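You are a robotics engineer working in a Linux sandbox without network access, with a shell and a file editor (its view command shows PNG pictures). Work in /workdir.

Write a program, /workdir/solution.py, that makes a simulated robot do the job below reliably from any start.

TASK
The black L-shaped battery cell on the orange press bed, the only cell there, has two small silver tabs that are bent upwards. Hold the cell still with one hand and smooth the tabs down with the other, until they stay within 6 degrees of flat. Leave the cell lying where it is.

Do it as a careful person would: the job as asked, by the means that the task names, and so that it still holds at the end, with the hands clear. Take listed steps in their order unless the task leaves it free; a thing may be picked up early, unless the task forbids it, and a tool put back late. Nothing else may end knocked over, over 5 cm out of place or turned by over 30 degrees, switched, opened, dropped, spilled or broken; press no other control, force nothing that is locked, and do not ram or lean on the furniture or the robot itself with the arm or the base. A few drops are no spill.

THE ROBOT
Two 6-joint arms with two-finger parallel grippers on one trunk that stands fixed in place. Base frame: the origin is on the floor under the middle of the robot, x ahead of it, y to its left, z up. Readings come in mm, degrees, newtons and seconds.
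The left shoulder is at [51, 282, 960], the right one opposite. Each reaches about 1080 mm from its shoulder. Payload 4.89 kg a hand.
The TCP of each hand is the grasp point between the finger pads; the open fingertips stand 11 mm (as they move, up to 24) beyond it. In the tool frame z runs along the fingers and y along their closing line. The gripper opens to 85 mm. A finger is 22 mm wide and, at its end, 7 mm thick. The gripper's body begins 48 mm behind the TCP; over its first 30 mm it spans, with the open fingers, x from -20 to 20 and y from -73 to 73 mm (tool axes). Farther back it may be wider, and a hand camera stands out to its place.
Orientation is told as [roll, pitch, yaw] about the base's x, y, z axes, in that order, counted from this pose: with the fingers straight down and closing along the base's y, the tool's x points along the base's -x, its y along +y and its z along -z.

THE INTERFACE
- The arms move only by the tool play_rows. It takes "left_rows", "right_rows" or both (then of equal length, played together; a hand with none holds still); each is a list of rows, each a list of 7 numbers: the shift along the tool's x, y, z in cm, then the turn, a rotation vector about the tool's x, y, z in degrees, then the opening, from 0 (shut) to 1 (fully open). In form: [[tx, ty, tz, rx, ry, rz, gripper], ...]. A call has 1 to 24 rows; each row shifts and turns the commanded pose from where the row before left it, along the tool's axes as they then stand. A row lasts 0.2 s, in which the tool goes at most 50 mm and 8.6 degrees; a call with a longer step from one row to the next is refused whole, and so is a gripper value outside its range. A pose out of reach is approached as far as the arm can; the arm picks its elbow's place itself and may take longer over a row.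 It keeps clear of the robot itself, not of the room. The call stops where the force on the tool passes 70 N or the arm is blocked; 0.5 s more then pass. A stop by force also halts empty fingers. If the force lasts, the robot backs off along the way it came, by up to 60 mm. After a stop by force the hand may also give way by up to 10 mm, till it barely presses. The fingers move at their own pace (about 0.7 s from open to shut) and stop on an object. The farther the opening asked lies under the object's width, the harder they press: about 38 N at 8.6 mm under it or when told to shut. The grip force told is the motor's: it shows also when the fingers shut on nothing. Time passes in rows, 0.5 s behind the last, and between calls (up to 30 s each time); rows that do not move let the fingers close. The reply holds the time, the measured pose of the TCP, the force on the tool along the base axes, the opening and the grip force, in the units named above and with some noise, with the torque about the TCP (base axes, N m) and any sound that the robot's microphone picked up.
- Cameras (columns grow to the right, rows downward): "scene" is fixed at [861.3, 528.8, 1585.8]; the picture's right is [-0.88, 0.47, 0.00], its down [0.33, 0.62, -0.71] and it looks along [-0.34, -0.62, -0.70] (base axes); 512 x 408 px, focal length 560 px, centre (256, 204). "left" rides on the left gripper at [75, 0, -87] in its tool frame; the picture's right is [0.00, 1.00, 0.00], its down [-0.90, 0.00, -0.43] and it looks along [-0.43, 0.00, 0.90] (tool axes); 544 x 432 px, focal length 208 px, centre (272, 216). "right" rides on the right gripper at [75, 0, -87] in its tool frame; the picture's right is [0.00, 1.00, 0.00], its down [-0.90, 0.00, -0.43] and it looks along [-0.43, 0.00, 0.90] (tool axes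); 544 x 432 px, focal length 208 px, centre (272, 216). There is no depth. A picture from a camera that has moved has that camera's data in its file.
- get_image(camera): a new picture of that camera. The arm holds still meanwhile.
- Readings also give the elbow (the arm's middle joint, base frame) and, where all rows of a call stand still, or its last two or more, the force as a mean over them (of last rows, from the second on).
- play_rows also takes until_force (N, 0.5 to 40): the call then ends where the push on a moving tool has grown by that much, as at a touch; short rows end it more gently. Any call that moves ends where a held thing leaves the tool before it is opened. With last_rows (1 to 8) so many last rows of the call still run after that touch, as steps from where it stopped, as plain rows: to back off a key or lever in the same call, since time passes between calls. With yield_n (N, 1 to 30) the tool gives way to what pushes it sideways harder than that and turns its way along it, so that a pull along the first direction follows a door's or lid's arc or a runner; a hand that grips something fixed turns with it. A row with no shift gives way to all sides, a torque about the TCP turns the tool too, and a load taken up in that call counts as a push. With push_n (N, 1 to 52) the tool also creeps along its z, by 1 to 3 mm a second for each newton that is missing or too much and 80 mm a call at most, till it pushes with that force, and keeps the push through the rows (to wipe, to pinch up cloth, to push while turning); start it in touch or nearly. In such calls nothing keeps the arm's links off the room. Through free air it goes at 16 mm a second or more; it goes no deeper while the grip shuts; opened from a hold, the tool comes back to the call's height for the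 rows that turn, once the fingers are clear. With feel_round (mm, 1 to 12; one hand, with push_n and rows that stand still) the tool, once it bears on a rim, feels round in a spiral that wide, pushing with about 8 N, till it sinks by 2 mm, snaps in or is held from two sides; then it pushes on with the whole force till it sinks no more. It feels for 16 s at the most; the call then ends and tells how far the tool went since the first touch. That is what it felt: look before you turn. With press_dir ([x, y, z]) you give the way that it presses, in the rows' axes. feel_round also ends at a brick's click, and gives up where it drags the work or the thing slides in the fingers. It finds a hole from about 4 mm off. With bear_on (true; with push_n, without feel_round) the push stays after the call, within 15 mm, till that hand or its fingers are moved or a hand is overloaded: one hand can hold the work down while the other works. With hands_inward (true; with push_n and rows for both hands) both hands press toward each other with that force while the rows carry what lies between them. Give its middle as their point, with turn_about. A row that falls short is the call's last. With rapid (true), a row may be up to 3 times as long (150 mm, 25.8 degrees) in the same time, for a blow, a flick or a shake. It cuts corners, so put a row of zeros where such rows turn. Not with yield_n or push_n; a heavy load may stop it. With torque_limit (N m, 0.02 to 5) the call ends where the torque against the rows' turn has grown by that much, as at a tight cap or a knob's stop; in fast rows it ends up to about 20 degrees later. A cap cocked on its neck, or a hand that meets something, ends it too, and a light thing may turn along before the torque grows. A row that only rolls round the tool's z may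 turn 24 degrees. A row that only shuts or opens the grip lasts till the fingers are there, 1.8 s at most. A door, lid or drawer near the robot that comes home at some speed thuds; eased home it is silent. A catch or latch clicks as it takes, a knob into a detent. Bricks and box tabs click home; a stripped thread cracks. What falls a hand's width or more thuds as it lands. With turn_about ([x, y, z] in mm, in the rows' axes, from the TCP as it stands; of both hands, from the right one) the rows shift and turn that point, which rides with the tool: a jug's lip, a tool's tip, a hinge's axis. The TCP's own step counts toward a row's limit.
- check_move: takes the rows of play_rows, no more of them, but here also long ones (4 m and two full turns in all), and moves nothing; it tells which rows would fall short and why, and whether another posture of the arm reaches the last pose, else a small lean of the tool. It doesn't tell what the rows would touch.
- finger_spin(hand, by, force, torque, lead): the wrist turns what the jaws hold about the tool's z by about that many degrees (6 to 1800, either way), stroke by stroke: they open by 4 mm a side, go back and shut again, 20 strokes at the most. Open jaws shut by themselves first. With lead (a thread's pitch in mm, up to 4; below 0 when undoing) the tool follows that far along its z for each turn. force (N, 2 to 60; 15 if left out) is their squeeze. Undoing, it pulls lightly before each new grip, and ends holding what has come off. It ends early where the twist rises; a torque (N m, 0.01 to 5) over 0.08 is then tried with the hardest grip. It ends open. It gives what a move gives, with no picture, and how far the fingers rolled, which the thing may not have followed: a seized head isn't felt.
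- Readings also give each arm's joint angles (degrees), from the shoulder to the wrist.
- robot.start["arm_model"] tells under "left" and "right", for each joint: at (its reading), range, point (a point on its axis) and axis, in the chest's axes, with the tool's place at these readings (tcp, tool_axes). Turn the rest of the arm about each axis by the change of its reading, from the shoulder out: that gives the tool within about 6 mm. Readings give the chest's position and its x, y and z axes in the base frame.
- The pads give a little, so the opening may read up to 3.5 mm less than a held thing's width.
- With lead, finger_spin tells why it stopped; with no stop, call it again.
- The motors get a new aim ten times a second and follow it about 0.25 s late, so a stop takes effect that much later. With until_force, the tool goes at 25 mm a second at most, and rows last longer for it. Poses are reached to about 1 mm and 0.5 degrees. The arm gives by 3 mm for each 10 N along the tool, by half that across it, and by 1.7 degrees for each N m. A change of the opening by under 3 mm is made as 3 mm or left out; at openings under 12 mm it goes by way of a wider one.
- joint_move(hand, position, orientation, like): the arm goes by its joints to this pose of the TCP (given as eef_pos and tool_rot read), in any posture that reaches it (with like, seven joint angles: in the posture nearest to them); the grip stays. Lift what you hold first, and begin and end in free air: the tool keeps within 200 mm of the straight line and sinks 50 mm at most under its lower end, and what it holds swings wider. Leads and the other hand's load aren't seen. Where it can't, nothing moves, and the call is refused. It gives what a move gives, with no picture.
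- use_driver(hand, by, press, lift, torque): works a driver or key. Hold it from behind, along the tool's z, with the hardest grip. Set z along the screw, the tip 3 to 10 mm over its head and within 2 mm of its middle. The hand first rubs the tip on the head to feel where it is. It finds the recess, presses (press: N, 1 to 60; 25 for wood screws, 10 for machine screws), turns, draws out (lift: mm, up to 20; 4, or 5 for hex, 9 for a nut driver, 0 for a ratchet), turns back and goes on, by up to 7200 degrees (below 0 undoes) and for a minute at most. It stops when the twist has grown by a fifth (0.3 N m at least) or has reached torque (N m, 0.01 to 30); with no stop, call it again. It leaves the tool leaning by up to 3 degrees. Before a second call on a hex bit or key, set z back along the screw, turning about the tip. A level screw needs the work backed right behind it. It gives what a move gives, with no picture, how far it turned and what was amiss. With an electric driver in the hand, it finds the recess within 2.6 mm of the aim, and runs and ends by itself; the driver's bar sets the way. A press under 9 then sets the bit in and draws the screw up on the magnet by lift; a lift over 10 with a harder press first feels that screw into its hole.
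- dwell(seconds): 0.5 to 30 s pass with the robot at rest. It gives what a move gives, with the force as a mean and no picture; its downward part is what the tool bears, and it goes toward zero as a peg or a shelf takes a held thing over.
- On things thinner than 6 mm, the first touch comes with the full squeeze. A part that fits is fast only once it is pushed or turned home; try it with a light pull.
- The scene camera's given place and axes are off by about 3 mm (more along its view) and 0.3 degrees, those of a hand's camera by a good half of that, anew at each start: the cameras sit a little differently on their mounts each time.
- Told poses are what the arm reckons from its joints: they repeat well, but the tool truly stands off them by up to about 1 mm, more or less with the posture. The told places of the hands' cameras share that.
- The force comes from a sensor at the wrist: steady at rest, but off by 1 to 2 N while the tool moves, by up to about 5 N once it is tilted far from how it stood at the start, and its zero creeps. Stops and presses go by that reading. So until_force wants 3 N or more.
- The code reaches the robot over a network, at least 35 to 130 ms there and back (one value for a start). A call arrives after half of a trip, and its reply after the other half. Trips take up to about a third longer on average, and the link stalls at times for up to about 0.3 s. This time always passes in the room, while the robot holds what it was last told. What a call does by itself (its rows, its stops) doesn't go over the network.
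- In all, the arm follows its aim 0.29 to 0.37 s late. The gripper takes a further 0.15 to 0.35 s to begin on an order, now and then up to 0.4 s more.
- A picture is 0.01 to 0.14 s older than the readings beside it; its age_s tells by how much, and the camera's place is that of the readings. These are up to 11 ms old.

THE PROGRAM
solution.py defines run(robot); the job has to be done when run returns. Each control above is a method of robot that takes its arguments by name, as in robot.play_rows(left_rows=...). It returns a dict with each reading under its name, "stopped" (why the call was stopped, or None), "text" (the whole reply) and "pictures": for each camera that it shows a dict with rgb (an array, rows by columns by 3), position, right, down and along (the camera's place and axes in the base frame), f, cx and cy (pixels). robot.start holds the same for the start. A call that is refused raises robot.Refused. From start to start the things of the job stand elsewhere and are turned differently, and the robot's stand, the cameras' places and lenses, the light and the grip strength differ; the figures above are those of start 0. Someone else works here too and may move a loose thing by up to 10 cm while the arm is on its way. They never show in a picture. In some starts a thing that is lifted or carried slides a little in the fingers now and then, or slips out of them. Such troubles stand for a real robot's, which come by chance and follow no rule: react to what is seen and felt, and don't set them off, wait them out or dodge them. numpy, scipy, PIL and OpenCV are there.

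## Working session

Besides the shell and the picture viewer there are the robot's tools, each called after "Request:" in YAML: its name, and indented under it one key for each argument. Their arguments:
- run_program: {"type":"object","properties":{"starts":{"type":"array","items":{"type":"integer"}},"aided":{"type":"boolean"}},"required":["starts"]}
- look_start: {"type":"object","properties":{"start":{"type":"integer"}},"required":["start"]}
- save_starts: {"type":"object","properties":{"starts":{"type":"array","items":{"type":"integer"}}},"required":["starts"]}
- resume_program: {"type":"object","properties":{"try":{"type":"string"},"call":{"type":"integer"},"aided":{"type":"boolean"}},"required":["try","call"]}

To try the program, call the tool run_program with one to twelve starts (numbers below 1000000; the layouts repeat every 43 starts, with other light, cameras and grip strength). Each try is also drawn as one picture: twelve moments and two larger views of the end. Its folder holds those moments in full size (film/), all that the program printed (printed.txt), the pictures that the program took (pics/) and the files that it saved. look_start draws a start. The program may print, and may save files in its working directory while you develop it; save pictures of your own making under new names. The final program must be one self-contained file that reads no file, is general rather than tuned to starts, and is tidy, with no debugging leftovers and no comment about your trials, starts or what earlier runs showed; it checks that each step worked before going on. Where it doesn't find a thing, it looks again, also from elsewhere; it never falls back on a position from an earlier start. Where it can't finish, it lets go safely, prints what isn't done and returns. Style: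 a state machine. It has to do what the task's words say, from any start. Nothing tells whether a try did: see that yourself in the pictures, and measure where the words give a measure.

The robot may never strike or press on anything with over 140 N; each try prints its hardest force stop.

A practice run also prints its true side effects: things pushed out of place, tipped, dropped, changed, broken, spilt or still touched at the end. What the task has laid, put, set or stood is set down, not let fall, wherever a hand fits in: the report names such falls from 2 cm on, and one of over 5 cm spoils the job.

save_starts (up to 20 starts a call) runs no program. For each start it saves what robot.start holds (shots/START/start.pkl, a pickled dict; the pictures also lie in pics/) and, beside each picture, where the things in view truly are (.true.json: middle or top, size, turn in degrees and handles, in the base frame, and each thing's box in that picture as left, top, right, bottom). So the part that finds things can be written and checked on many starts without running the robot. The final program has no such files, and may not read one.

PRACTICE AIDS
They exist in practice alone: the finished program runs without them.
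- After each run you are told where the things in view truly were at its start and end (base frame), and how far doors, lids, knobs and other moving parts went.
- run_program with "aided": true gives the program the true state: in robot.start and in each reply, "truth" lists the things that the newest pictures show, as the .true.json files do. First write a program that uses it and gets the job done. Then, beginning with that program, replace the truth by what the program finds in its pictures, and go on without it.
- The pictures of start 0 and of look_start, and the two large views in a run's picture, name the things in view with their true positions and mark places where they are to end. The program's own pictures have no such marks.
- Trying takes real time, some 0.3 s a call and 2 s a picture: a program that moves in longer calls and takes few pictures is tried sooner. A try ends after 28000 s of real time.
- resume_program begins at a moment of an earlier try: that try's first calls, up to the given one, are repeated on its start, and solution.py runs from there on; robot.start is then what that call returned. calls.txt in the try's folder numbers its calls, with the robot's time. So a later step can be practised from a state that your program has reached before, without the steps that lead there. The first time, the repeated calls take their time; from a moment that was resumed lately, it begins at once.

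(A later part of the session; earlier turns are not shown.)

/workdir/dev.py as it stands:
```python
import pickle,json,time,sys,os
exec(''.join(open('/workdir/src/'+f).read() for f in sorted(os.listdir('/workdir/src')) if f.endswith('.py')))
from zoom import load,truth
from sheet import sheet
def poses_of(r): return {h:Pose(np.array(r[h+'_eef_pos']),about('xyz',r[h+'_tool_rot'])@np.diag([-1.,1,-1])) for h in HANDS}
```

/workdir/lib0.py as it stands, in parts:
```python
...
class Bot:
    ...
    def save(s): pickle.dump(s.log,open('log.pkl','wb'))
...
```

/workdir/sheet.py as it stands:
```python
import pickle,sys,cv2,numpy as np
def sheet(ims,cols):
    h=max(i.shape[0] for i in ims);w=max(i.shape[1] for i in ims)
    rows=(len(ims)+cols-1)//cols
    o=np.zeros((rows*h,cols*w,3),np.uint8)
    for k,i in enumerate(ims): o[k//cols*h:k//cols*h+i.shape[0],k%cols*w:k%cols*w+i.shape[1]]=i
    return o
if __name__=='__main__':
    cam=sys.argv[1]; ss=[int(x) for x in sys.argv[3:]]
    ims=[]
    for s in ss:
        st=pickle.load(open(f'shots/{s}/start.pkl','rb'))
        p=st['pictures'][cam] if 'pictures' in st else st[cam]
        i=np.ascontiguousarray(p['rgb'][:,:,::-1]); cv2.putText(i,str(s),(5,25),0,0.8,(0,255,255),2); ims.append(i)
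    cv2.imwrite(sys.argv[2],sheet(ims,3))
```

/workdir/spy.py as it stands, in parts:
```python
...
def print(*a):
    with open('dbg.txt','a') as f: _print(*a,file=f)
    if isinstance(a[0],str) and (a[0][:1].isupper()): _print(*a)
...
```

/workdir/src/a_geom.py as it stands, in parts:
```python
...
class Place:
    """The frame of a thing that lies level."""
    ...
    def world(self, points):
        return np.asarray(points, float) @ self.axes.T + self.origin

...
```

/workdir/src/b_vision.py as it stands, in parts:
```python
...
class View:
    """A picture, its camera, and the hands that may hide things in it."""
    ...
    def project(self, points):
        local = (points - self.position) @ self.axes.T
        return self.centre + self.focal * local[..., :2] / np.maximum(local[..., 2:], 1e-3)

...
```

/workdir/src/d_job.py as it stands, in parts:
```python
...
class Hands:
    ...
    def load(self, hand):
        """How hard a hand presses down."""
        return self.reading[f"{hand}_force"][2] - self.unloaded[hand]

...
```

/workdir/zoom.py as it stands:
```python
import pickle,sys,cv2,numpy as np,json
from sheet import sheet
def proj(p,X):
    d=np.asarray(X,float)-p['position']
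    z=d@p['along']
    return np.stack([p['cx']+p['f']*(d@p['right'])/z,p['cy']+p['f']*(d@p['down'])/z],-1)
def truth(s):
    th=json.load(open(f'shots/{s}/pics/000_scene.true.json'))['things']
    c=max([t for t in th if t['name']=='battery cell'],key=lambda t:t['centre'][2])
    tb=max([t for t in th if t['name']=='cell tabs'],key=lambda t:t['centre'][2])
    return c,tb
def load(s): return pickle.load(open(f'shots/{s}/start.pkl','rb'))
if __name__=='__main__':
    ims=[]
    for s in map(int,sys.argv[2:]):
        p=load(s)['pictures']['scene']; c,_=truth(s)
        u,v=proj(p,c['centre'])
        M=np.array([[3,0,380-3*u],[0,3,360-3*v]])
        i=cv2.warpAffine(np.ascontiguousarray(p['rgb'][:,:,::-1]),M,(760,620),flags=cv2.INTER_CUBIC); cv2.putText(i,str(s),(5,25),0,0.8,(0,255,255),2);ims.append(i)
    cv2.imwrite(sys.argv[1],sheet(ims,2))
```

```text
truly, parts that move: cell tabs turns from 0 (shut) to 20 (open) degrees: 18 at the start, -4 to 18 on the way, 4.6 at the end; cell tabs turns from 0 (shut) to 20 (open) degrees: 17.4 at the start, 17.4 to 17.4 on the way, 17.4 at the end; cell tabs turns from 0 (shut) to 20 (open) degrees: 12.7 at the start, 12.7 to 12.7 on the way, 12.7 at the end; green press button slides from 0 (shut) to 3 (open) mm: -0 at the start, -0 to -0 on the way, -0 at the end; press power switch turns from -22 (shut) to 22 (open) degrees: 22 at the start, 22 to 22 on the way, 22 at the end; cell tabs turns from 0 (shut) to 20 (open) degrees: 17.4 at the start, 17.4 to 17.4 on the way, 17.4 at the end; press ram slides from 0 (shut) to 10 (open) mm: 0 at the start, 0 to 0 on the way, 0 at the end; counter reset button slides from 0 (shut) to 2 (open) mm: -0 at the start, -0 to -0 on the way, -0 at the end
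Done: the tabs stay at 5.5 degrees.

start 8631: the program ran to its end; ended at 74 s after 55 calls; force stops 0; side effects: none; picture: runs/021_start8631/film.png
truly, at the start (base frame, mm): battery cell middle [706.0, -83.0, 877.0], turned -3.0 degrees; cell tabs middle [739.0, -48.0, 878.0], turned to 18.0 degrees (shut 0.0, open 20.0); battery cell middle [627.0, 272.0, 862.0], turned -89.0 degrees; battery cell middle [630.0, 149.0, 862.0], turned -89.0 degrees; cell tabs middle [664.0, 243.0, 863.0], turned to 17.4 degrees (shut 0.0, open 20.0); cell tabs middle [668.0, 119.0, 863.0], turned to 12.7 degrees (shut 0.0, open 20.0); green press button middle [668.0, -160.0, 836.0], slid to -0.0 (shut 0.0, open 3.0); battery cell middle [726.0, 275.0, 862.0], turned -88.0 degrees; cell tray middle [726.0, 213.0, 861.0], turned -89.0 degrees; cell tray middle [726.0, 213.0, 852.0], turned -89.0 degrees; cell tray middle [726.0, 213.0, 842.0], turned -89.0 degrees; counter reset button middle [671.0, -108.0, 836.0], slid to -0.0 (shut 0.0, open 2.0); press power switch middle [648.0, -170.0, 789.0], turned to 22.0 degrees (shut -22.0, open 22.0); cell tabs middle [763.0, 245.0, 863.0], turned to 17.4 degrees (shut 0.0, open 20.0); cell tray middle [726.0, 213.0, 833.0], turned -89.0 degrees; cell tray middle [726.0, 213.0, 823.0], turned -89.0 degrees
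truly, at the end (base frame, mm): battery cell middle [706.0, -83.0, 877.0], turned -3.0 degrees; cell tabs middle [738.0, -48.0, 877.0], turned to 4.6 degrees (shut 0.0, open 20.0); cell tabs middle [668.0, 119.0, 863.0], turned to 12.7 degrees (shut 0.0, open 20.0); battery cell middle [630.0, 149.0, 862.0], turned -89.0 degrees; green press button middle [668.0, -160.0, 836.0], slid to -0.0 (shut 0.0, open 3.0); counter reset button middle [671.0, -108.0, 836.0], slid to -0.0 (shut 0.0, open 2.0); press ram middle [829.0, -100.0, 931.0], slid to 0.0 (shut 0.0, open 10.0); press power switch middle [648.0, -170.0, 789.0], turned to 22.0 degrees (shut -22.0, open 22.0); cell tray middle [726.0, 213.0, 861.0], turned -89.0 degrees; cell tabs middle [664.0, 243.0, 863.0], turned to 17.4 degrees (shut 0.0, open 20.0); cell tray middle [726.0, 213.0, 852.0], turned -89.0 degrees; battery cell middle [827.0, 153.0, 862.0], turned -89.0 degrees; cell tray middle [726.0, 213.0, 842.0], turned -89.0 degrees; battery cell middle [627.0, 272.0, 862.0], turned -89.0 degrees; cell tray middle [726.0, 213.0, 833.0], turned -89.0 degrees; cell tray middle [726.0, 213.0, 823.0], turned -89.0 degrees
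truly, parts that move: cell tabs turns from 0 (shut) to 20 (open) degrees: 18 at the start, -4 to 18 on the way, 4.6 at the end; cell tabs turns from 0 (shut) to 20 (open) degrees: 17.4 at the start, 17.4 to 17.4 on the way, 17.4 at the end; cell tabs turns from 0 (shut) to 20 (open) degrees: 12.7 at the start, 12.7 to 12.7 on the way, 12.7 at the end; green press button slides from 0 (shut) to 3 (open) mm: -0 at the start, -0 to -0 on the way, -0 at the end; counter reset button slides from 0 (shut) to 2 (open) mm: -0 at the start, -0 to -0 on the way, -0 at the end; press power switch turns from -22 (shut) to 22 (open) degrees: 22 at the start, 22 to 22 on the way, 22 at the end; cell tabs turns from 0 (shut) to 20 (open) degrees: 17.4 at the start, 17.4 to 17.4 on the way, 17.4 at the end; press ram slides from 0 (shut) to 10 (open) mm: 0 at the start, 0 to 0 on the way, 0 at the end
Done: the tabs stay at 4.5 degrees.

start 8633: the program ran to its end; ended at 78 s after 54 calls; force stops 0; side effects: none; picture: runs/021_start8633/film.png
truly, at the start (base frame, mm): battery cell middle [745.0, 15.0, 877.0], turned 68.0 degrees; cell tabs middle [722.0, 57.0, 878.0], turned to 18.0 degrees (shut 0.0, open 20.0); battery cell middle [677.0, 322.0, 862.0], turned -89.0 degrees; cell tabs middle [714.0, 293.0, 863.0], turned to 17.4 degrees (shut 0.0, open 20.0); green press button middle [718.0, -110.0, 836.0], slid to -0.0 (shut 0.0, open 3.0); battery cell middle [680.0, 199.0, 862.0], turned -89.0 degrees; battery cell middle [776.0, 325.0, 862.0], turned -88.0 degrees; counter reset button middle [721.0, -58.0, 836.0], slid to -0.0 (shut 0.0, open 2.0); cell tray middle [776.0, 263.0, 861.0], turned -89.0 degrees; cell tabs middle [718.0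, 169.0, 863.0], turned to 12.7 degrees (shut 0.0, open 20.0); press power switch middle [698.0, -120.0, 789.0], turned to 22.0 degrees (shut -22.0, open 22.0); cell tray middle [776.0, 263.0, 852.0], turned -89.0 degrees; cell tray middle [776.0, 263.0, 842.0], turned -89.0 degrees; cell tabs middle [813.0, 295.0, 863.0], turned to 17.4 degrees (shut 0.0, open 20.0); cell tray middle [776.0, 263.0, 833.0], turned -89.0 degrees; press ram middle [879.0, -50.0, 931.0], slid to 0.0 (shut 0.0, open 10.0)
truly, at the end (base frame, mm): battery cell middle [745.0, 15.0, 877.0], turned 68.0 degrees; cell tabs middle [722.0, 58.0, 877.0], turned to 4.6 degrees (shut 0.0, open 20.0); cell tabs middle [718.0, 169.0, 863.0], turned to 12.7 degrees (shut 0.0, open 20.0); battery cell middle [680.0, 199.0, 862.0], turned -89.0 degrees; green press button middle [718.0, -110.0, 836.0], slid to -0.0 (shut 0.0, open 3.0); counter reset button middle [721.0, -58.0, 836.0], slid to -0.0 (shut 0.0, open 2.0); press ram middle [879.0, -50.0, 931.0], slid to 0.0 (shut 0.0, open 10.0); press power switch middle [698.0, -120.0, 789.0], turned to 22.0 degrees (shut -22.0, open 22.0); cell tray middle [776.0, 263.0, 861.0], turned -89.0 degrees; cell tabs middle [714.0, 293.0, 863.0], turned to 17.4 degrees (shut 0.0, open 20.0); cell tray middle [776.0, 263.0, 852.0], turned -89.0 degrees; battery cell middle [878.0, 203.0, 862.0], turned -89.0 degrees; cell tray middle [776.0, 263.0, 842.0], turned -89.0 degrees; battery cell middle [677.0, 322.0, 862.0], turned -89.0 degrees; cell tray middle [776.0, 263.0, 833.0], turned -89.0 degrees; cell tray middle [776.0, 263.0, 823.0], turned -89.0 degrees
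truly, parts that move: cell tabs turns from 0 (shut) to 20 (open) degrees: 18 at the start, -4 to 18 on the way, 4.6 at the end; cell tabs turns from 0 (shut) to 20 (open) degrees: 17.4 at the start, 17.4 to 17.4 on the way, 17.4 at the end; green press button slides from 0 (shut) to 3 (open) mm: -0 at the start, -0 to -0 on the way, -0 at the end; counter reset button slides from 0 (shut) to 2 (open) mm: -0 at the start, -0 to -0 on the way, -0 at the end; cell tabs turns from 0 (shut) to 20 (open) degrees: 12.7 at the start, 12.7 to 12.7 on the way, 12.7 at the end; press power switch turns from -22 (shut) to 22 (open) degrees: 22 at the start, 22 to 22 on the way, 22 at the end; cell tabs turns from 0 (shut) to 20 (open) degrees: 17.4 at the start, 17.4 to 17.4 on the way, 17.4 at the end; press ram slides from 0 (shut) to 10 (open) mm: 0 at the start, 0 to 0 on the way, 0 at the end
Done: the tabs stay at 4.2 degrees.

start 8634: the program ran to its end; ended at 77 s after 54 calls; force stops 0; side effects: none; picture: runs/021_start8634/film.png
truly, at the start (base frame, mm): battery cell middle [795.0, -2.0, 877.0], turned 49.0 degrees; cell tabs middle [787.0, 46.0, 878.0], turned to 17.9 degrees (shut 0.0, open 20.0); battery cell middle [680.0, 199.0, 862.0], turned -89.0 degrees; battery cell middle [677.0, 323.0, 862.0], turned -88.0 degrees; cell tabs middle [718.0, 169.0, 863.0], turned to 12.7 degrees (shut 0.0, open 20.0); cell tabs middle [714.0, 293.0, 863.0], turned to 17.4 degrees (shut 0.0, open 20.0); green press button middle [718.0, -110.0, 836.0], slid to -0.0 (shut 0.0, open 3.0); cell tray middle [776.0, 263.0, 861.0], turned -89.0 degrees; battery cell middle [775.0, 325.0, 862.0], turned -88.0 degrees; cell tray middle [776.0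, 263.0, 852.0], turned -89.0 degrees; cell tray middle [776.0, 263.0, 842.0], turned -89.0 degrees; cell tray middle [776.0, 263.0, 833.0], turned -89.0 degrees; cell tabs middle [813.0, 295.0, 863.0], turned to 17.4 degrees (shut 0.0, open 20.0); cell tray middle [776.0, 263.0, 823.0], turned -89.0 degrees; cell tray middle [776.0, 263.0, 814.0], turned -89.0 degrees; press ram middle [879.0, -50.0, 931.0], slid to 0.0 (shut 0.0, open 10.0)
truly, at the end (base frame, mm): battery cell middle [795.0, -2.0, 877.0], turned 49.0 degrees; cell tabs middle [787.0, 46.0, 877.0], turned to 4.6 degrees (shut 0.0, open 20.0); cell tabs middle [718.0, 169.0, 863.0], turned to 12.7 degrees (shut 0.0, open 20.0); battery cell middle [680.0, 199.0, 862.0], turned -89.0 degrees; green press button middle [718.0, -110.0, 836.0], slid to -0.0 (shut 0.0, open 3.0); counter reset button middle [721.0, -58.0, 836.0], slid to -0.0 (shut 0.0, open 2.0); press ram middle [879.0, -50.0, 931.0], slid to 0.0 (shut 0.0, open 10.0); press power switch middle [698.0, -120.0, 789.0], turned to 22.0 degrees (shut -22.0, open 22.0); cell tray middle [776.0, 263.0, 861.0], turned -89.0 degrees; cell tray middle [776.0, 263.0, 852.0], turned -89.0 degrees; battery cell middle [877.0, 203.0, 862.0], turned -89.0 degrees; cell tray middle [776.0, 263.0, 842.0], turned -89.0 degrees; battery cell middle [677.0, 323.0, 862.0], turned -88.0 degrees; cell tray middle [776.0, 263.0, 833.0], turned -89.0 degrees; cell tray middle [776.0, 263.0, 823.0], turned -89.0 degrees; cell tabs middle [813.0, 295.0, 863.0], turned to 17.4 degrees (shut 0.0, open 20.0)
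truly, parts that move: cell tabs turns from 0 (shut) to 20 (open) degrees: 17.9 at the start, 17.9 to 17.9 on the way, 17.9 at the end; cell tabs turns from 0 (shut) to 20 (open) degrees: 12.7 at the start, 12.7 to 12.7 on the way, 12.7 at the end; cell tabs turns from 0 (shut) to 20 (open) degrees: 17.4 at the start, 17.4 to 17.4 on the way, 17.4 at the end; green press button slides from 0 (shut) to 3 (open) mm: -0 at the start, -0 to -0 on the way, -0 at the end; cell tabs turns from 0 (shut) to 20 (open) degrees: 17.4 at the start, 17.4 to 17.4 on the way, 17.4 at the end; press ram slides from 0 (shut) to 10 (open) mm: 0 at the start, 0 to 0 on the way, 0 at the end; press power switch turns from -22 (shut) to 22 (open) degrees: 22 at the start, 22 to 22 on the way, 22 at the end; counter reset button slides from 0 (shut) to 2 (open) mm: -0 at the start, -0 to -0 on the way, -0 at the end
Done: the tabs stay at 3.5 degrees.

start 8635: the program ran to its end; ended at 73 s after 55 calls; force stops 0; side effects: none; picture: runs/021_start8635/film.png
truly, at the start (base frame, mm): battery cell middle [732.0, 21.0, 877.0], turned 171.0 degrees; cell tabs middle [696.0, -11.0, 878.0], turned to 18.0 degrees (shut 0.0, open 20.0); green press button middle [668.0, -110.0, 836.0], slid to -0.0 (shut 0.0, open 3.0); counter reset button middle [671.0, -58.0, 836.0], slid to -0.0 (shut 0.0, open 2.0); battery cell middle [627.0, 322.0, 862.0], turned -89.0 degrees; battery cell middle [630.0, 199.0, 862.0], turned -89.0 degrees; press power switch middle [648.0, -120.0, 789.0], turned to 22.0 degrees (shut -22.0, open 22.0); cell tabs middle [664.0, 293.0, 863.0], turned to 17.4 degrees (shut 0.0, open 20.0); cell tabs middle [668.0, 169.0, 863.0], turned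 to 12.7 degrees (shut 0.0, open 20.0); cell tray middle [726.0, 263.0, 861.0], turned -89.0 degrees; battery cell middle [726.0, 325.0, 862.0], turned -88.0 degrees; cell tray middle [726.0, 263.0, 852.0], turned -89.0 degrees; press ram middle [829.0, -50.0, 931.0], slid to 0.0 (shut 0.0, open 10.0); cell tray middle [726.0, 263.0, 842.0], turned -89.0 degrees; cell tabs middle [763.0, 295.0, 863.0], turned to 17.4 degrees (shut 0.0, open 20.0); cell tray middle [726.0, 263.0, 833.0], turned -89.0 degrees
truly, at the end (base frame, mm): battery cell middle [732.0, 21.0, 877.0], turned 171.0 degrees; cell tabs middle [696.0, -11.0, 877.0], turned to 4.6 degrees (shut 0.0, open 20.0); cell tabs middle [668.0, 169.0, 863.0], turned to 12.7 degrees (shut 0.0, open 20.0); battery cell middle [630.0, 199.0, 862.0], turned -89.0 degrees; green press button middle [668.0, -110.0, 836.0], slid to -0.0 (shut 0.0, open 3.0); counter reset button middle [671.0, -58.0, 836.0], slid to -0.0 (shut 0.0, open 2.0); press ram middle [829.0, -50.0, 931.0], slid to 0.0 (shut 0.0, open 10.0); press power switch middle [648.0, -120.0, 789.0], turned to 22.0 degrees (shut -22.0, open 22.0); cell tray middle [726.0, 263.0, 861.0], turned -89.0 degrees; cell tray middle [726.0, 263.0, 852.0], turned -89.0 degrees; battery cell middle [828.0, 203.0, 862.0], turned -89.0 degrees; cell tray middle [726.0, 263.0, 842.0], turned -89.0 degrees; battery cell middle [627.0, 322.0, 862.0], turned -89.0 degrees; cell tray middle [726.0, 263.0, 833.0], turned -89.0 degrees; cell tray middle [726.0, 263.0, 823.0], turned -89.0 degrees; battery cell middle [726.0, 325.0, 862.0], turned -88.0 degrees
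truly, parts that move: cell tabs turns from 0 (shut) to 20 (open) degrees: 18 at the start, -4 to 18 on the way, 4.6 at the end; green press button slides from 0 (shut) to 3 (open) mm: -0 at the start, -0 to -0 on the way, -0 at the end; counter reset button slides from 0 (shut) to 2 (open) mm: -0 at the start, -0 to -0 on the way, -0 at the end; press power switch turns from -22 (shut) to 22 (open) degrees: 22 at the start, 22 to 22 on the way, 22 at the end; cell tabs turns from 0 (shut) to 20 (open) degrees: 17.4 at the start, 17.4 to 17.4 on the way, 17.4 at the end; cell tabs turns from 0 (shut) to 20 (open) degrees: 12.7 at the start, 12.7 to 12.7 on the way, 12.7 at the end; press ram slides from 0 (shut) to 10 (open) mm: 0 at the start, 0 to 0 on the way, 0 at the end; cell tabs turns from 0 (shut) to 20 (open) degrees: 17.4 at the start, 17.4 to 17.4 on the way, 17.4 at the end
Done: the tabs stay at 5.2 degrees.

start 8637: the program ran to its end; ended at 73 s after 54 calls; force stops 0; side effects: none; picture: runs/021_start8637/film.png
truly, at the start (base frame, mm): battery cell middle [772.0, -14.0, 877.0], turned 168.0 degrees; cell tabs middle [734.0, -44.0, 878.0], turned to 18.0 degrees (shut 0.0, open 20.0); battery cell middle [680.0, 149.0, 862.0], turned -89.0 degrees; battery cell middle [677.0, 272.0, 862.0], turned -89.0 degrees; cell tabs middle [714.0, 243.0, 863.0], turned to 17.4 degrees (shut 0.0, open 20.0); cell tabs middle [718.0, 119.0, 863.0], turned to 12.7 degrees (shut 0.0, open 20.0); cell tray middle [776.0, 213.0, 861.0], turned -89.0 degrees; battery cell middle [776.0, 275.0, 862.0], turned -88.0 degrees; cell tray middle [776.0, 213.0, 852.0], turned -89.0 degrees; cell tray middle [776.0, 213.0, 842.0], turned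 -89.0 degrees; cell tray middle [776.0, 213.0, 833.0], turned -89.0 degrees; cell tabs middle [813.0, 245.0, 863.0], turned to 17.4 degrees (shut 0.0, open 20.0); cell tray middle [776.0, 213.0, 823.0], turned -89.0 degrees; cell tray middle [776.0, 213.0, 814.0], turned -89.0 degrees; cell tray middle [776.0, 213.0, 804.0], turned -89.0 degrees; cell tray middle [776.0, 213.0, 795.0], turned -89.0 degrees
truly, at the end (base frame, mm): battery cell middle [772.0, -14.0, 877.0], turned 168.0 degrees; cell tabs middle [734.0, -44.0, 877.0], turned to 4.6 degrees (shut 0.0, open 20.0); cell tabs middle [718.0, 119.0, 863.0], turned to 12.7 degrees (shut 0.0, open 20.0); battery cell middle [680.0, 149.0, 862.0], turned -89.0 degrees; green press button middle [718.0, -160.0, 836.0], slid to -0.0 (shut 0.0, open 3.0); counter reset button middle [721.0, -108.0, 836.0], slid to -0.0 (shut 0.0, open 2.0); press ram middle [879.0, -100.0, 931.0], slid to 0.0 (shut 0.0, open 10.0); press power switch middle [698.0, -170.0, 789.0], turned to 22.0 degrees (shut -22.0, open 22.0); cell tray middle [776.0, 213.0, 861.0], turned -89.0 degrees; cell tabs middle [714.0, 243.0, 863.0], turned to 17.4 degrees (shut 0.0, open 20.0); cell tray middle [776.0, 213.0, 852.0], turned -89.0 degrees; battery cell middle [877.0, 153.0, 862.0], turned -89.0 degrees; cell tray middle [776.0, 213.0, 842.0], turned -89.0 degrees; battery cell middle [677.0, 272.0, 862.0], turned -89.0 degrees; cell tray middle [776.0, 213.0, 833.0], turned -89.0 degrees; cell tray middle [776.0, 213.0, 823.0], turned -89.0 degrees
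truly, parts that move: cell tabs turns from 0 (shut) to 20 (open) degrees: 18 at the start, -4 to 18 on the way, 4.6 at the end; cell tabs turns from 0 (shut) to 20 (open) degrees: 17.4 at the start, 17.4 to 17.4 on the way, 17.4 at the end; cell tabs turns from 0 (shut) to 20 (open) degrees: 12.7 at the start, 12.7 to 12.7 on the way, 12.7 at the end; cell tabs turns from 0 (shut) to 20 (open) degrees: 17.4 at the start, 17.4 to 17.4 on the way, 17.4 at the end; green press button slides from 0 (shut) to 3 (open) mm: -0 at the start, -0 to -0 on the way, -0 at the end; press ram slides from 0 (shut) to 10 (open) mm: 0 at the start, 0 to 0 on the way, 0 at the end; press power switch turns from -22 (shut) to 22 (open) degrees: 22 at the start, 22 to 22 on the way, 22 at the end; counter reset button slides from 0 (shut) to 2 (open) mm: -0 at the start, -0 to -0 on the way, -0 at the end
Done: the tabs stay at 3.5 degrees.
```

```bash
cd /workdir; ls runs/021_start8634/pics | tail -4; cat > h4.py <<'E'
from dev import *
import glob
from PIL import Image
row=[]
for s,c in ((8634,Place(795,-2,875,49)),(8636,Place(755,38,875,-144))):
    f=sorted(glob.glob(f'runs/021_start{s}/pics/*.png'))[-6]; j=json.load(open(f[:-4]+'.json')); print(f,list(j))
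    p=dict(j); p['rgb']=np.array(Image.open(f).convert('RGB')); v=View(p,'left',{})
    x,y=v.project(c.world([31,34,0])).astype(int)
    row.append(np.array(Image.fromarray(p['rgb'][y-30:y+30,x-40:x+40]).resize((480,360),Image.LANCZOS)))
Image.fromarray(np.hstack(row)).save('v/a.png')
E
python h4.py
```

```text
058_left.json
058_left.png
060_left.json
060_left.png
runs/021_start8634/pics/049_left.png ['position', 'right', 'down', 'along', 'f', 'cx', 'cy', 'age_s']
runs/021_start8636/pics/047_right.png ['position', 'right', 'down', 'along', 'f', 'cx', 'cy', 'age_s']
```

View /workdir/v/a.png

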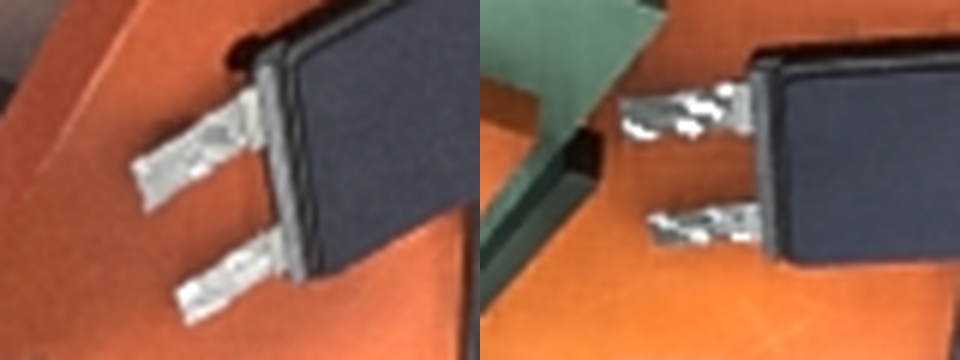

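Request:
run_program:
  starts: [12939,12940,12900,12902,12903,12906,12910,12911,12912,12913,12914,12916]

```text
start 12939: the program ran to its end; ended at 78 s after 54 calls; force stops 0; side effects: none; picture: runs/022_start12939/film.png
truly, at the start (base frame, mm): battery cell middle [825.0, 53.0, 877.0], turned 56.0 degrees; cell tabs middle [811.0, 99.0, 878.0], turned to 18.0 degrees (shut 0.0, open 20.0); battery cell middle [730.0, 249.0, 862.0], turned -89.0 degrees; green press button middle [768.0, -60.0, 836.0], slid to -0.0 (shut 0.0, open 3.0); battery cell middle [727.0, 372.0, 862.0], turned -89.0 degrees; cell tabs middle [768.0, 219.0, 863.0], turned to 12.7 degrees (shut 0.0, open 20.0); cell tabs middle [764.0, 343.0, 863.0], turned to 17.4 degrees (shut 0.0, open 20.0); cell tray middle [826.0, 313.0, 861.0], turned -89.0 degrees; cell tray middle [826.0, 313.0, 852.0], turned -89.0 degrees; battery cell middle [826.0, 375.0, 862.0], turned -88.0 degrees; cell tray middle [826.0, 313.0, 842.0], turned -89.0 degrees
truly, at the end (base frame, mm): battery cell middle [825.0, 53.0, 877.0], turned 56.0 degrees; cell tabs middle [811.0, 99.0, 877.0], turned to 4.6 degrees (shut 0.0, open 20.0); cell tabs middle [768.0, 219.0, 863.0], turned to 12.7 degrees (shut 0.0, open 20.0); battery cell middle [730.0, 249.0, 862.0], turned -89.0 degrees; green press button middle [768.0, -60.0, 836.0], slid to -0.0 (shut 0.0, open 3.0); counter reset button middle [771.0, -8.0, 836.0], slid to -0.0 (shut 0.0, open 2.0); press ram middle [929.0, 0.0, 931.0], slid to 0.0 (shut 0.0, open 10.0); press power switch middle [748.0, -70.0, 789.0], turned to 22.0 degrees (shut -22.0, open 22.0); cell tray middle [826.0, 313.0, 861.0], turned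 -89.0 degrees; cell tray middle [826.0, 313.0, 852.0], turned -89.0 degrees; cell tray middle [826.0, 313.0, 842.0], turned -89.0 degrees; battery cell middle [928.0, 253.0, 862.0], turned -89.0 degrees; battery cell middle [727.0, 372.0, 862.0], turned -89.0 degrees; cell tray middle [826.0, 313.0, 833.0], turned -89.0 degrees; cell tray middle [826.0, 313.0, 823.0], turned -89.0 degrees; battery cell middle [826.0, 375.0, 862.0], turned -88.0 degrees
truly, parts that move: cell tabs turns from 0 (shut) to 20 (open) degrees: 18 at the start, -4 to 18 on the way, 4.6 at the end; green press button slides from 0 (shut) to 3 (open) mm: -0 at the start, -0 to -0 on the way, -0 at the end; cell tabs turns from 0 (shut) to 20 (open) degrees: 12.7 at the start, 12.7 to 12.7 on the way, 12.7 at the end; cell tabs turns from 0 (shut) to 20 (open) degrees: 17.4 at the start, 17.4 to 17.4 on the way, 17.4 at the end; cell tabs turns from 0 (shut) to 20 (open) degrees: 18 at the start, 18 to 18 on the way, 18 at the end; press ram slides from 0 (shut) to 10 (open) mm: 0 at the start, 0 to 0 on the way, 0 at the end; press power switch turns from -22 (shut) to 22 (open) degrees: 22 at the start, 22 to 22 on the way, 22 at the end; cell tabs turns from 0 (shut) to 20 (open) degrees: 17.4 at the start, 17.4 to 17.4 on the way, 17.4 at the end
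Done: the tabs stay at 4.5 degrees.

start 12940: the program ran to its end; ended at 151 s after 103 calls; force stops 0; side effects: none; picture: runs/022_start12940/film.png
truly, at the start (base frame, mm): battery cell middle [828.0, -22.0, 877.0], turned 108.0 degrees; cell tabs middle [783.0, -4.0, 878.0], turned to 18.0 degrees (shut 0.0, open 20.0); battery cell middle [730.0, 199.0, 862.0], turned -89.0 degrees; battery cell middle [727.0, 322.0, 862.0], turned -89.0 degrees; cell tabs middle [768.0, 169.0, 863.0], turned to 12.7 degrees (shut 0.0, open 20.0); cell tabs middle [764.0, 293.0, 863.0], turned to 17.4 degrees (shut 0.0, open 20.0); green press button middle [768.0, -110.0, 836.0], slid to -0.0 (shut 0.0, open 3.0); cell tray middle [826.0, 263.0, 861.0], turned -89.0 degrees; counter reset button middle [771.0, -58.0, 836.0], slid to -0.0 (shut 0.0, open 2.0); press power switch middle [748.0, -120.0, 789.0], turned to 22.0 degrees (shut -22.0, open 22.0); battery cell middle [826.0, 325.0, 862.0], turned -88.0 degrees; cell tray middle [826.0, 263.0, 852.0], turned -89.0 degrees; cell tray middle [826.0, 263.0, 842.0], turned -89.0 degrees; cell tray middle [826.0, 263.0, 833.0], turned -89.0 degrees; cell tabs middle [863.0, 295.0, 863.0], turned to 17.4 degrees (shut 0.0, open 20.0); cell tray middle [826.0, 263.0, 823.0], turned -89.0 degrees
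truly, at the end (base frame, mm): battery cell middle [828.0, -22.0, 877.0], turned 108.0 degrees; cell tabs middle [783.0, -4.0, 877.0], turned to 4.6 degrees (shut 0.0, open 20.0); cell tabs middle [768.0, 169.0, 863.0], turned to 12.7 degrees (shut 0.0, open 20.0); battery cell middle [730.0, 199.0, 862.0], turned -89.0 degrees; green press button middle [768.0, -110.0, 836.0], slid to -0.0 (shut 0.0, open 3.0); counter reset button middle [771.0, -58.0, 836.0], slid to -0.0 (shut 0.0, open 2.0); press ram middle [929.0, -50.0, 931.0], slid to 0.0 (shut 0.0, open 10.0); press power switch middle [748.0, -120.0, 789.0], turned to 22.0 degrees (shut -22.0, open 22.0); cell tray middle [826.0, 263.0, 861.0], turned -89.0 degrees; cell tray middle [826.0, 263.0, 852.0], turned -89.0 degrees; battery cell middle [928.0, 203.0, 862.0], turned -89.0 degrees; cell tray middle [826.0, 263.0, 842.0], turned -89.0 degrees; battery cell middle [727.0, 322.0, 862.0], turned -89.0 degrees; cell tray middle [826.0, 263.0, 833.0], turned -89.0 degrees; cell tray middle [826.0, 263.0, 823.0], turned -89.0 degrees; battery cell middle [826.0, 325.0, 862.0], turned -88.0 degrees
truly, parts that move: cell tabs turns from 0 (shut) to 20 (open) degrees: 18 at the start, -4 to 18 on the way, 4.6 at the end; cell tabs turns from 0 (shut) to 20 (open) degrees: 12.7 at the start, 12.7 to 12.7 on the way, 12.7 at the end; cell tabs turns from 0 (shut) to 20 (open) degrees: 17.4 at the start, 17.4 to 17.4 on the way, 17.4 at the end; green press button slides from 0 (shut) to 3 (open) mm: -0 at the start, -0 to -0 on the way, -0 at the end; counter reset button slides from 0 (shut) to 2 (open) mm: -0 at the start, -0 to -0 on the way, -0 at the end; press power switch turns from -22 (shut)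 to 22 (open) degrees: 22 at the start, 22 to 22 on the way, 22 at the end; cell tabs turns from 0 (shut) to 20 (open) degrees: 17.4 at the start, 17.4 to 17.4 on the way, 17.4 at the end; cell tabs turns from 0 (shut) to 20 (open) degrees: 18 at the start, 4.6 to 18 on the way, 4.6 at the end
INSPECT: the tabs still rise by 6.5 degrees
Done: the tabs stay at 5.8 degrees.

start 12900: the program ran to its end; ended at 74 s after 55 calls; force stops 0; side effects: none; picture: runs/022_start12900/film.png
truly, at the start (base frame, mm): battery cell middle [833.0, 80.0, 877.0], turned 175.0 degrees; cell tabs middle [799.0, 46.0, 878.0], turned to 18.0 degrees (shut 0.0, open 20.0); battery cell middle [730.0, 249.0, 862.0], turned -89.0 degrees; battery cell middle [727.0, 372.0, 862.0], turned -89.0 degrees; cell tabs middle [764.0, 343.0, 863.0], turned to 17.4 degrees (shut 0.0, open 20.0); cell tabs middle [768.0, 219.0, 863.0], turned to 12.7 degrees (shut 0.0, open 20.0); cell tray middle [826.0, 313.0, 861.0], turned -89.0 degrees; battery cell middle [826.0, 375.0, 862.0], turned -88.0 degrees; cell tray middle [826.0, 313.0, 852.0], turned -89.0 degrees; cell tray middle [826.0, 313.0, 842.0], turned -89.0 degrees; cell tray middle [826.0, 313.0, 833.0], turned -89.0 degrees; cell tabs middle [863.0, 345.0, 863.0], turned to 17.4 degrees (shut 0.0, open 20.0); cell tray middle [826.0, 313.0, 823.0], turned -89.0 degrees; cell tray middle [826.0, 313.0, 814.0], turned -89.0 degrees; cell tray middle [826.0, 313.0, 804.0], turned -89.0 degrees; cell tray middle [826.0, 313.0, 795.0], turned -89.0 degrees
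truly, at the end (base frame, mm): battery cell middle [834.0, 80.0, 877.0], turned 175.0 degrees; cell tabs middle [800.0, 46.0, 877.0], turned to 4.6 degrees (shut 0.0, open 20.0); cell tabs middle [768.0, 219.0, 863.0], turned to 12.7 degrees (shut 0.0, open 20.0); battery cell middle [730.0, 249.0, 862.0], turned -89.0 degrees; green press button middle [768.0, -60.0, 836.0], slid to -0.0 (shut 0.0, open 3.0); counter reset button middle [771.0, -8.0, 836.0], slid to -0.0 (shut 0.0, open 2.0); press ram middle [929.0, 0.0, 931.0], slid to 0.0 (shut 0.0, open 10.0); press power switch middle [748.0, -70.0, 789.0], turned to 22.0 degrees (shut -22.0, open 22.0); cell tray middle [826.0, 313.0, 861.0], turned -89.0 degrees; cell tray middle [826.0, 313.0, 852.0], turned -89.0 degrees; battery cell middle [928.0, 253.0, 862.0], turned -89.0 degrees; cell tray middle [826.0, 313.0, 842.0], turned -89.0 degrees; battery cell middle [727.0, 372.0, 862.0], turned -89.0 degrees; cell tray middle [826.0, 313.0, 833.0], turned -89.0 degrees; cell tray middle [826.0, 313.0, 823.0], turned -89.0 degrees; battery cell middle [826.0, 375.0, 862.0], turned -88.0 degrees
truly, parts that move: cell tabs turns from 0 (shut) to 20 (open) degrees: 18 at the start, 18 to 18 on the way, 18 at the end; cell tabs turns from 0 (shut) to 20 (open) degrees: 17.4 at the start, 17.4 to 17.4 on the way, 17.4 at the end; cell tabs turns from 0 (shut) to 20 (open) degrees: 12.7 at the start, 12.7 to 12.7 on the way, 12.7 at the end; cell tabs turns from 0 (shut) to 20 (open) degrees: 17.4 at the start, 17.4 to 17.4 on the way, 17.4 at the end; cell tabs turns from 0 (shut) to 20 (open) degrees: 18 at the start, 18 to 18 on the way, 18 at the end; green press button slides from 0 (shut) to 3 (open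) mm: -0 at the start, -0 to -0 on the way, -0 at the end; press ram slides from 0 (shut) to 10 (open) mm: 0 at the start, 0 to 0 on the way, 0 at the end; press power switch turns from -22 (shut) to 22 (open) degrees: 22 at the start, 22 to 22 on the way, 22 at the end
Done: the tabs stay at 4.0 degrees.

start 12902: the program ran to its end; ended at 73 s after 55 calls; force stops 0; side effects: none; picture: runs/022_start12902/film.png
truly, at the start (base frame, mm): battery cell middle [757.0, -70.0, 877.0], turned 94.0 degrees; cell tabs middle [718.0, -42.0, 878.0], turned to 18.0 degrees (shut 0.0, open 20.0); battery cell middle [677.0, 272.0, 862.0], turned -89.0 degrees; cell tabs middle [714.0, 243.0, 863.0], turned to 17.4 degrees (shut 0.0, open 20.0); battery cell middle [680.0, 149.0, 862.0], turned -89.0 degrees; battery cell middle [776.0, 275.0, 862.0], turned -88.0 degrees; cell tabs middle [718.0, 119.0, 863.0], turned to 12.7 degrees (shut 0.0, open 20.0); cell tray middle [776.0, 213.0, 861.0], turned -89.0 degrees; cell tray middle [776.0, 213.0, 852.0], turned -89.0 degrees; cell tray middle [776.0, 213.0, 842.0], turned -89.0 degrees; cell tabs middle [813.0, 245.0, 863.0], turned to 17.4 degrees (shut 0.0, open 20.0); green press button middle [718.0, -160.0, 836.0], slid to -0.0 (shut 0.0, open 3.0); cell tray middle [776.0, 213.0, 833.0], turned -89.0 degrees; cell tray middle [776.0, 213.0, 823.0], turned -89.0 degrees; counter reset button middle [721.0, -108.0, 836.0], slid to -0.0 (shut 0.0, open 2.0); cell tray middle [776.0, 213.0, 814.0], turned -89.0 degrees
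truly, at the end (base frame, mm): battery cell middle [757.0, -70.0, 877.0], turned 94.0 degrees; cell tabs middle [717.0, -42.0, 877.0], turned to 4.6 degrees (shut 0.0, open 20.0); cell tabs middle [718.0, 119.0, 863.0], turned to 12.7 degrees (shut 0.0, open 20.0); battery cell middle [680.0, 149.0, 862.0], turned -89.0 degrees; green press button middle [718.0, -160.0, 836.0], slid to -0.0 (shut 0.0, open 3.0); counter reset button middle [721.0, -108.0, 836.0], slid to -0.0 (shut 0.0, open 2.0); press ram middle [879.0, -100.0, 931.0], slid to 0.0 (shut 0.0, open 10.0); press power switch middle [698.0, -170.0, 789.0], turned to 22.0 degrees (shut -22.0, open 22.0); cell tray middle [776.0, 213.0, 861.0], turned -89.0 degrees; cell tray middle [776.0, 213.0, 852.0], turned -89.0 degrees; battery cell middle [877.0, 153.0, 862.0], turned -89.0 degrees; cell tray middle [776.0, 213.0, 842.0], turned -89.0 degrees; battery cell middle [677.0, 272.0, 862.0], turned -89.0 degrees; cell tray middle [776.0, 213.0, 833.0], turned -89.0 degrees; cell tray middle [776.0, 213.0, 823.0], turned -89.0 degrees; battery cell middle [776.0, 275.0, 862.0], turned -88.0 degrees
truly, parts that move: cell tabs turns from 0 (shut) to 20 (open) degrees: 18 at the start, -4 to 18 on the way, 4.6 at the end; cell tabs turns from 0 (shut) to 20 (open) degrees: 17.4 at the start, 17.4 to 17.4 on the way, 17.4 at the end; cell tabs turns from 0 (shut) to 20 (open) degrees: 12.7 at the start, 12.7 to 12.7 on the way, 12.7 at the end; cell tabs turns from 0 (shut) to 20 (open) degrees: 17.4 at the start, 17.4 to 17.4 on the way, 17.4 at the end; green press button slides from 0 (shut) to 3 (open) mm: -0 at the start, -0 to -0 on the way, -0 at the end; counter reset button slides from 0 (shut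) to 2 (open) mm: -0 at the start, -0 to -0 on the way, -0 at the end; press ram slides from 0 (shut) to 10 (open) mm: 0 at the start, 0 to 0 on the way, 0 at the end; press power switch turns from -22 (shut) to 22 (open) degrees: 22 at the start, 22 to 22 on the way, 22 at the end
Done: the tabs stay at 5.5 degrees.

start 12903: the program ran to its end; ended at 74 s after 56 calls; force stops 0; side effects: none; picture: runs/022_start12903/film.png
truly, at the start (base frame, mm): battery cell middle [755.0, -6.0, 877.0], turned 83.0 degrees; cell tabs middle [722.0, 29.0, 878.0], turned to 18.0 degrees (shut 0.0, open 20.0); battery cell middle [677.0, 322.0, 862.0], turned -89.0 degrees; battery cell middle [680.0, 199.0, 862.0], turned -89.0 degrees; cell tabs middle [714.0, 293.0, 863.0], turned to 17.4 degrees (shut 0.0, open 20.0); cell tabs middle [718.0, 169.0, 863.0], turned to 12.7 degrees (shut 0.0, open 20.0); battery cell middle [776.0, 325.0, 862.0], turned -88.0 degrees; cell tray middle [776.0, 263.0, 861.0], turned -89.0 degrees; cell tray middle [776.0, 263.0, 852.0], turned -89.0 degrees; green press button middle [718.0, -110.0, 836.0], slid to -0.0 (shut 0.0, open 3.0); cell tray middle [776.0, 263.0, 842.0], turned -89.0 degrees; cell tabs middle [813.0, 295.0, 863.0], turned to 17.4 degrees (shut 0.0, open 20.0); cell tray middle [776.0, 263.0, 833.0], turned -89.0 degrees; cell tray middle [776.0, 263.0, 823.0], turned -89.0 degrees; cell tray middle [776.0, 263.0, 814.0], turned -89.0 degrees; cell tray middle [776.0, 263.0, 804.0], turned -89.0 degrees
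truly, at the end (base frame, mm): battery cell middle [755.0, -6.0, 877.0], turned 83.0 degrees; cell tabs middle [722.0, 29.0, 877.0], turned to 4.6 degrees (shut 0.0, open 20.0); cell tabs middle [718.0, 169.0, 863.0], turned to 12.7 degrees (shut 0.0, open 20.0); battery cell middle [680.0, 199.0, 862.0], turned -89.0 degrees; green press button middle [718.0, -110.0, 836.0], slid to -0.0 (shut 0.0, open 3.0); counter reset button middle [721.0, -58.0, 836.0], slid to -0.0 (shut 0.0, open 2.0); press ram middle [879.0, -50.0, 931.0], slid to 0.0 (shut 0.0, open 10.0); press power switch middle [698.0, -120.0, 789.0], turned to 22.0 degrees (shut -22.0, open 22.0); cell tray middle [776.0, 263.0, 861.0], turned -89.0 degrees; cell tray middle [776.0, 263.0, 852.0], turned -89.0 degrees; battery cell middle [878.0, 203.0, 862.0], turned -89.0 degrees; cell tray middle [776.0, 263.0, 842.0], turned -89.0 degrees; battery cell middle [677.0, 322.0, 862.0], turned -89.0 degrees; cell tray middle [776.0, 263.0, 833.0], turned -89.0 degrees; cell tray middle [776.0, 263.0, 823.0], turned -89.0 degrees; battery cell middle [776.0, 325.0, 862.0], turned -88.0 degrees
truly, parts that move: cell tabs turns from 0 (shut) to 20 (open) degrees: 18 at the start, -4 to 18 on the way, 4.6 at the end; cell tabs turns from 0 (shut) to 20 (open) degrees: 17.4 at the start, 17.4 to 17.4 on the way, 17.4 at the end; cell tabs turns from 0 (shut) to 20 (open) degrees: 12.7 at the start, 12.7 to 12.7 on the way, 12.7 at the end; green press button slides from 0 (shut) to 3 (open) mm: -0 at the start, -0 to -0 on the way, -0 at the end; cell tabs turns from 0 (shut) to 20 (open) degrees: 17.4 at the start, 17.4 to 17.4 on the way, 17.4 at the end; cell tabs turns from 0 (shut) to 20 (open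) degrees: 18 at the start, 4.6 to 18 on the way, 4.6 at the end; press ram slides from 0 (shut) to 10 (open) mm: 0 at the start, 0 to 0 on the way, 0 at the end; press power switch turns from -22 (shut) to 22 (open) degrees: 22 at the start, 22 to 22 on the way, 22 at the end
Done: the tabs stay at 4.2 degrees.

start 12906: the program ran to its end; ended at 78 s after 57 calls; force stops 0; side effects: none; picture: runs/022_start12906/film.png
truly, at the start (base frame, mm): battery cell middle [788.0, -29.0, 877.0], turned 58.0 degrees; cell tabs middle [773.0, 17.0, 878.0], turned to 18.0 degrees (shut 0.0, open 20.0); green press button middle [718.0, -160.0, 836.0], slid to -0.0 (shut 0.0, open 3.0); counter reset button middle [721.0, -108.0, 836.0], slid to -0.0 (shut 0.0, open 2.0); battery cell middle [677.0, 272.0, 862.0], turned -89.0 degrees; battery cell middle [680.0, 149.0, 862.0], turned -89.0 degrees; cell tabs middle [714.0, 243.0, 863.0], turned to 17.4 degrees (shut 0.0, open 20.0); cell tabs middle [718.0, 119.0, 863.0], turned to 12.7 degrees (shut 0.0, open 20.0); press ram middle [879.0, -100.0, 931.0], slid to 0.0 (shut 0.0, open 10.0); battery cell middle [776.0, 275.0, 862.0], turned -88.0 degrees; cell tray middle [776.0, 213.0, 861.0], turned -89.0 degrees; cell tray middle [776.0, 213.0, 852.0], turned -89.0 degrees; cell tray middle [776.0, 213.0, 842.0], turned -89.0 degrees; cell tray middle [776.0, 213.0, 833.0], turned -89.0 degrees; cell tabs middle [813.0, 245.0, 863.0], turned to 17.4 degrees (shut 0.0, open 20.0); cell tray middle [776.0, 213.0, 823.0], turned -89.0 degrees
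truly, at the end (base frame, mm): battery cell middle [788.0, -30.0, 877.0], turned 58.0 degrees; cell tabs middle [773.0, 16.0, 877.0], turned to 4.6 degrees (shut 0.0, open 20.0); cell tabs middle [718.0, 119.0, 863.0], turned to 12.7 degrees (shut 0.0, open 20.0); battery cell middle [680.0, 149.0, 862.0], turned -89.0 degrees; green press button middle [718.0, -160.0, 836.0], slid to -0.0 (shut 0.0, open 3.0); counter reset button middle [721.0, -108.0, 836.0], slid to -0.0 (shut 0.0, open 2.0); press ram middle [879.0, -100.0, 931.0], slid to 0.0 (shut 0.0, open 10.0); press power switch middle [698.0, -170.0, 789.0], turned to 22.0 degrees (shut -22.0, open 22.0); cell tray middle [776.0, 213.0, 861.0], turned -89.0 degrees; cell tray middle [776.0, 213.0, 852.0], turned -89.0 degrees; battery cell middle [877.0, 153.0, 862.0], turned -89.0 degrees; cell tray middle [776.0, 213.0, 842.0], turned -89.0 degrees; battery cell middle [677.0, 272.0, 862.0], turned -89.0 degrees; cell tray middle [776.0, 213.0, 833.0], turned -89.0 degrees; cell tray middle [776.0, 213.0, 823.0], turned -89.0 degrees; battery cell middle [776.0, 275.0, 862.0], turned -88.0 degrees
truly, parts that move: cell tabs turns from 0 (shut) to 20 (open) degrees: 18 at the start, -4 to 18 on the way, 4.6 at the end; green press button slides from 0 (shut) to 3 (open) mm: -0 at the start, -0 to -0 on the way, -0 at the end; counter reset button slides from 0 (shut) to 2 (open) mm: -0 at the start, -0 to -0 on the way, -0 at the end; cell tabs turns from 0 (shut) to 20 (open) degrees: 17.4 at the start, 17.4 to 17.4 on the way, 17.4 at the end; cell tabs turns from 0 (shut) to 20 (open) degrees: 12.7 at the start, 12.7 to 12.7 on the way, 12.7 at the end; press ram slides from 0 (shut) to 10 (open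) mm: 0 at the start, 0 to 0 on the way, 0 at the end; cell tabs turns from 0 (shut) to 20 (open) degrees: 17.4 at the start, 17.4 to 17.4 on the way, 17.4 at the end; press power switch turns from -22 (shut) to 22 (open) degrees: 22 at the start, 22 to 22 on the way, 22 at the end
Done: the tabs stay at 3.8 degrees.

start 12910: the program ran to its end; ended at 77 s after 55 calls; force stops 0; side effects: none; picture: runs/022_start12910/film.png
truly, at the start (base frame, mm): battery cell middle [763.0, 72.0, 877.0], turned 81.0 degrees; cell tabs middle [731.0, 108.0, 878.0], turned to 18.0 degrees (shut 0.0, open 20.0); battery cell middle [677.0, 372.0, 862.0], turned -89.0 degrees; cell tabs middle [714.0, 343.0, 863.0], turned to 17.4 degrees (shut 0.0, open 20.0); battery cell middle [680.0, 249.0, 862.0], turned -89.0 degrees; battery cell middle [776.0, 375.0, 862.0], turned -88.0 degrees; cell tray middle [776.0, 313.0, 861.0], turned -89.0 degrees; cell tabs middle [718.0, 219.0, 863.0], turned to 12.7 degrees (shut 0.0, open 20.0); cell tray middle [776.0, 313.0, 852.0], turned -89.0 degrees; cell tray middle [776.0, 313.0, 842.0], turned -89.0 degrees; cell tabs middle [813.0, 345.0, 863.0], turned to 17.4 degrees (shut 0.0, open 20.0); cell tray middle [776.0, 313.0, 833.0], turned -89.0 degrees; cell tray middle [776.0, 313.0, 823.0], turned -89.0 degrees; cell tray middle [776.0, 313.0, 814.0], turned -89.0 degrees; cell tray middle [776.0, 313.0, 804.0], turned -89.0 degrees; green press button middle [718.0, -60.0, 836.0], slid to -0.0 (shut 0.0, open 3.0)
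truly, at the end (base frame, mm): battery cell middle [763.0, 72.0, 877.0], turned 81.0 degrees; cell tabs middle [731.0, 108.0, 877.0], turned to 4.6 degrees (shut 0.0, open 20.0); cell tabs middle [718.0, 219.0, 863.0], turned to 12.7 degrees (shut 0.0, open 20.0); battery cell middle [680.0, 249.0, 862.0], turned -89.0 degrees; green press button middle [718.0, -60.0, 836.0], slid to -0.0 (shut 0.0, open 3.0); counter reset button middle [721.0, -8.0, 836.0], slid to -0.0 (shut 0.0, open 2.0); press ram middle [879.0, 0.0, 931.0], slid to 0.0 (shut 0.0, open 10.0); press power switch middle [698.0, -70.0, 789.0], turned to 22.0 degrees (shut -22.0, open 22.0); cell tray middle [776.0, 313.0, 861.0], turned -89.0 degrees; cell tabs middle [714.0, 343.0, 863.0], turned to 17.4 degrees (shut 0.0, open 20.0); cell tray middle [776.0, 313.0, 852.0], turned -89.0 degrees; battery cell middle [878.0, 253.0, 862.0], turned -89.0 degrees; cell tray middle [776.0, 313.0, 842.0], turned -89.0 degrees; battery cell middle [677.0, 372.0, 862.0], turned -89.0 degrees; cell tray middle [776.0, 313.0, 833.0], turned -89.0 degrees; cell tray middle [776.0, 313.0, 823.0], turned -89.0 degrees
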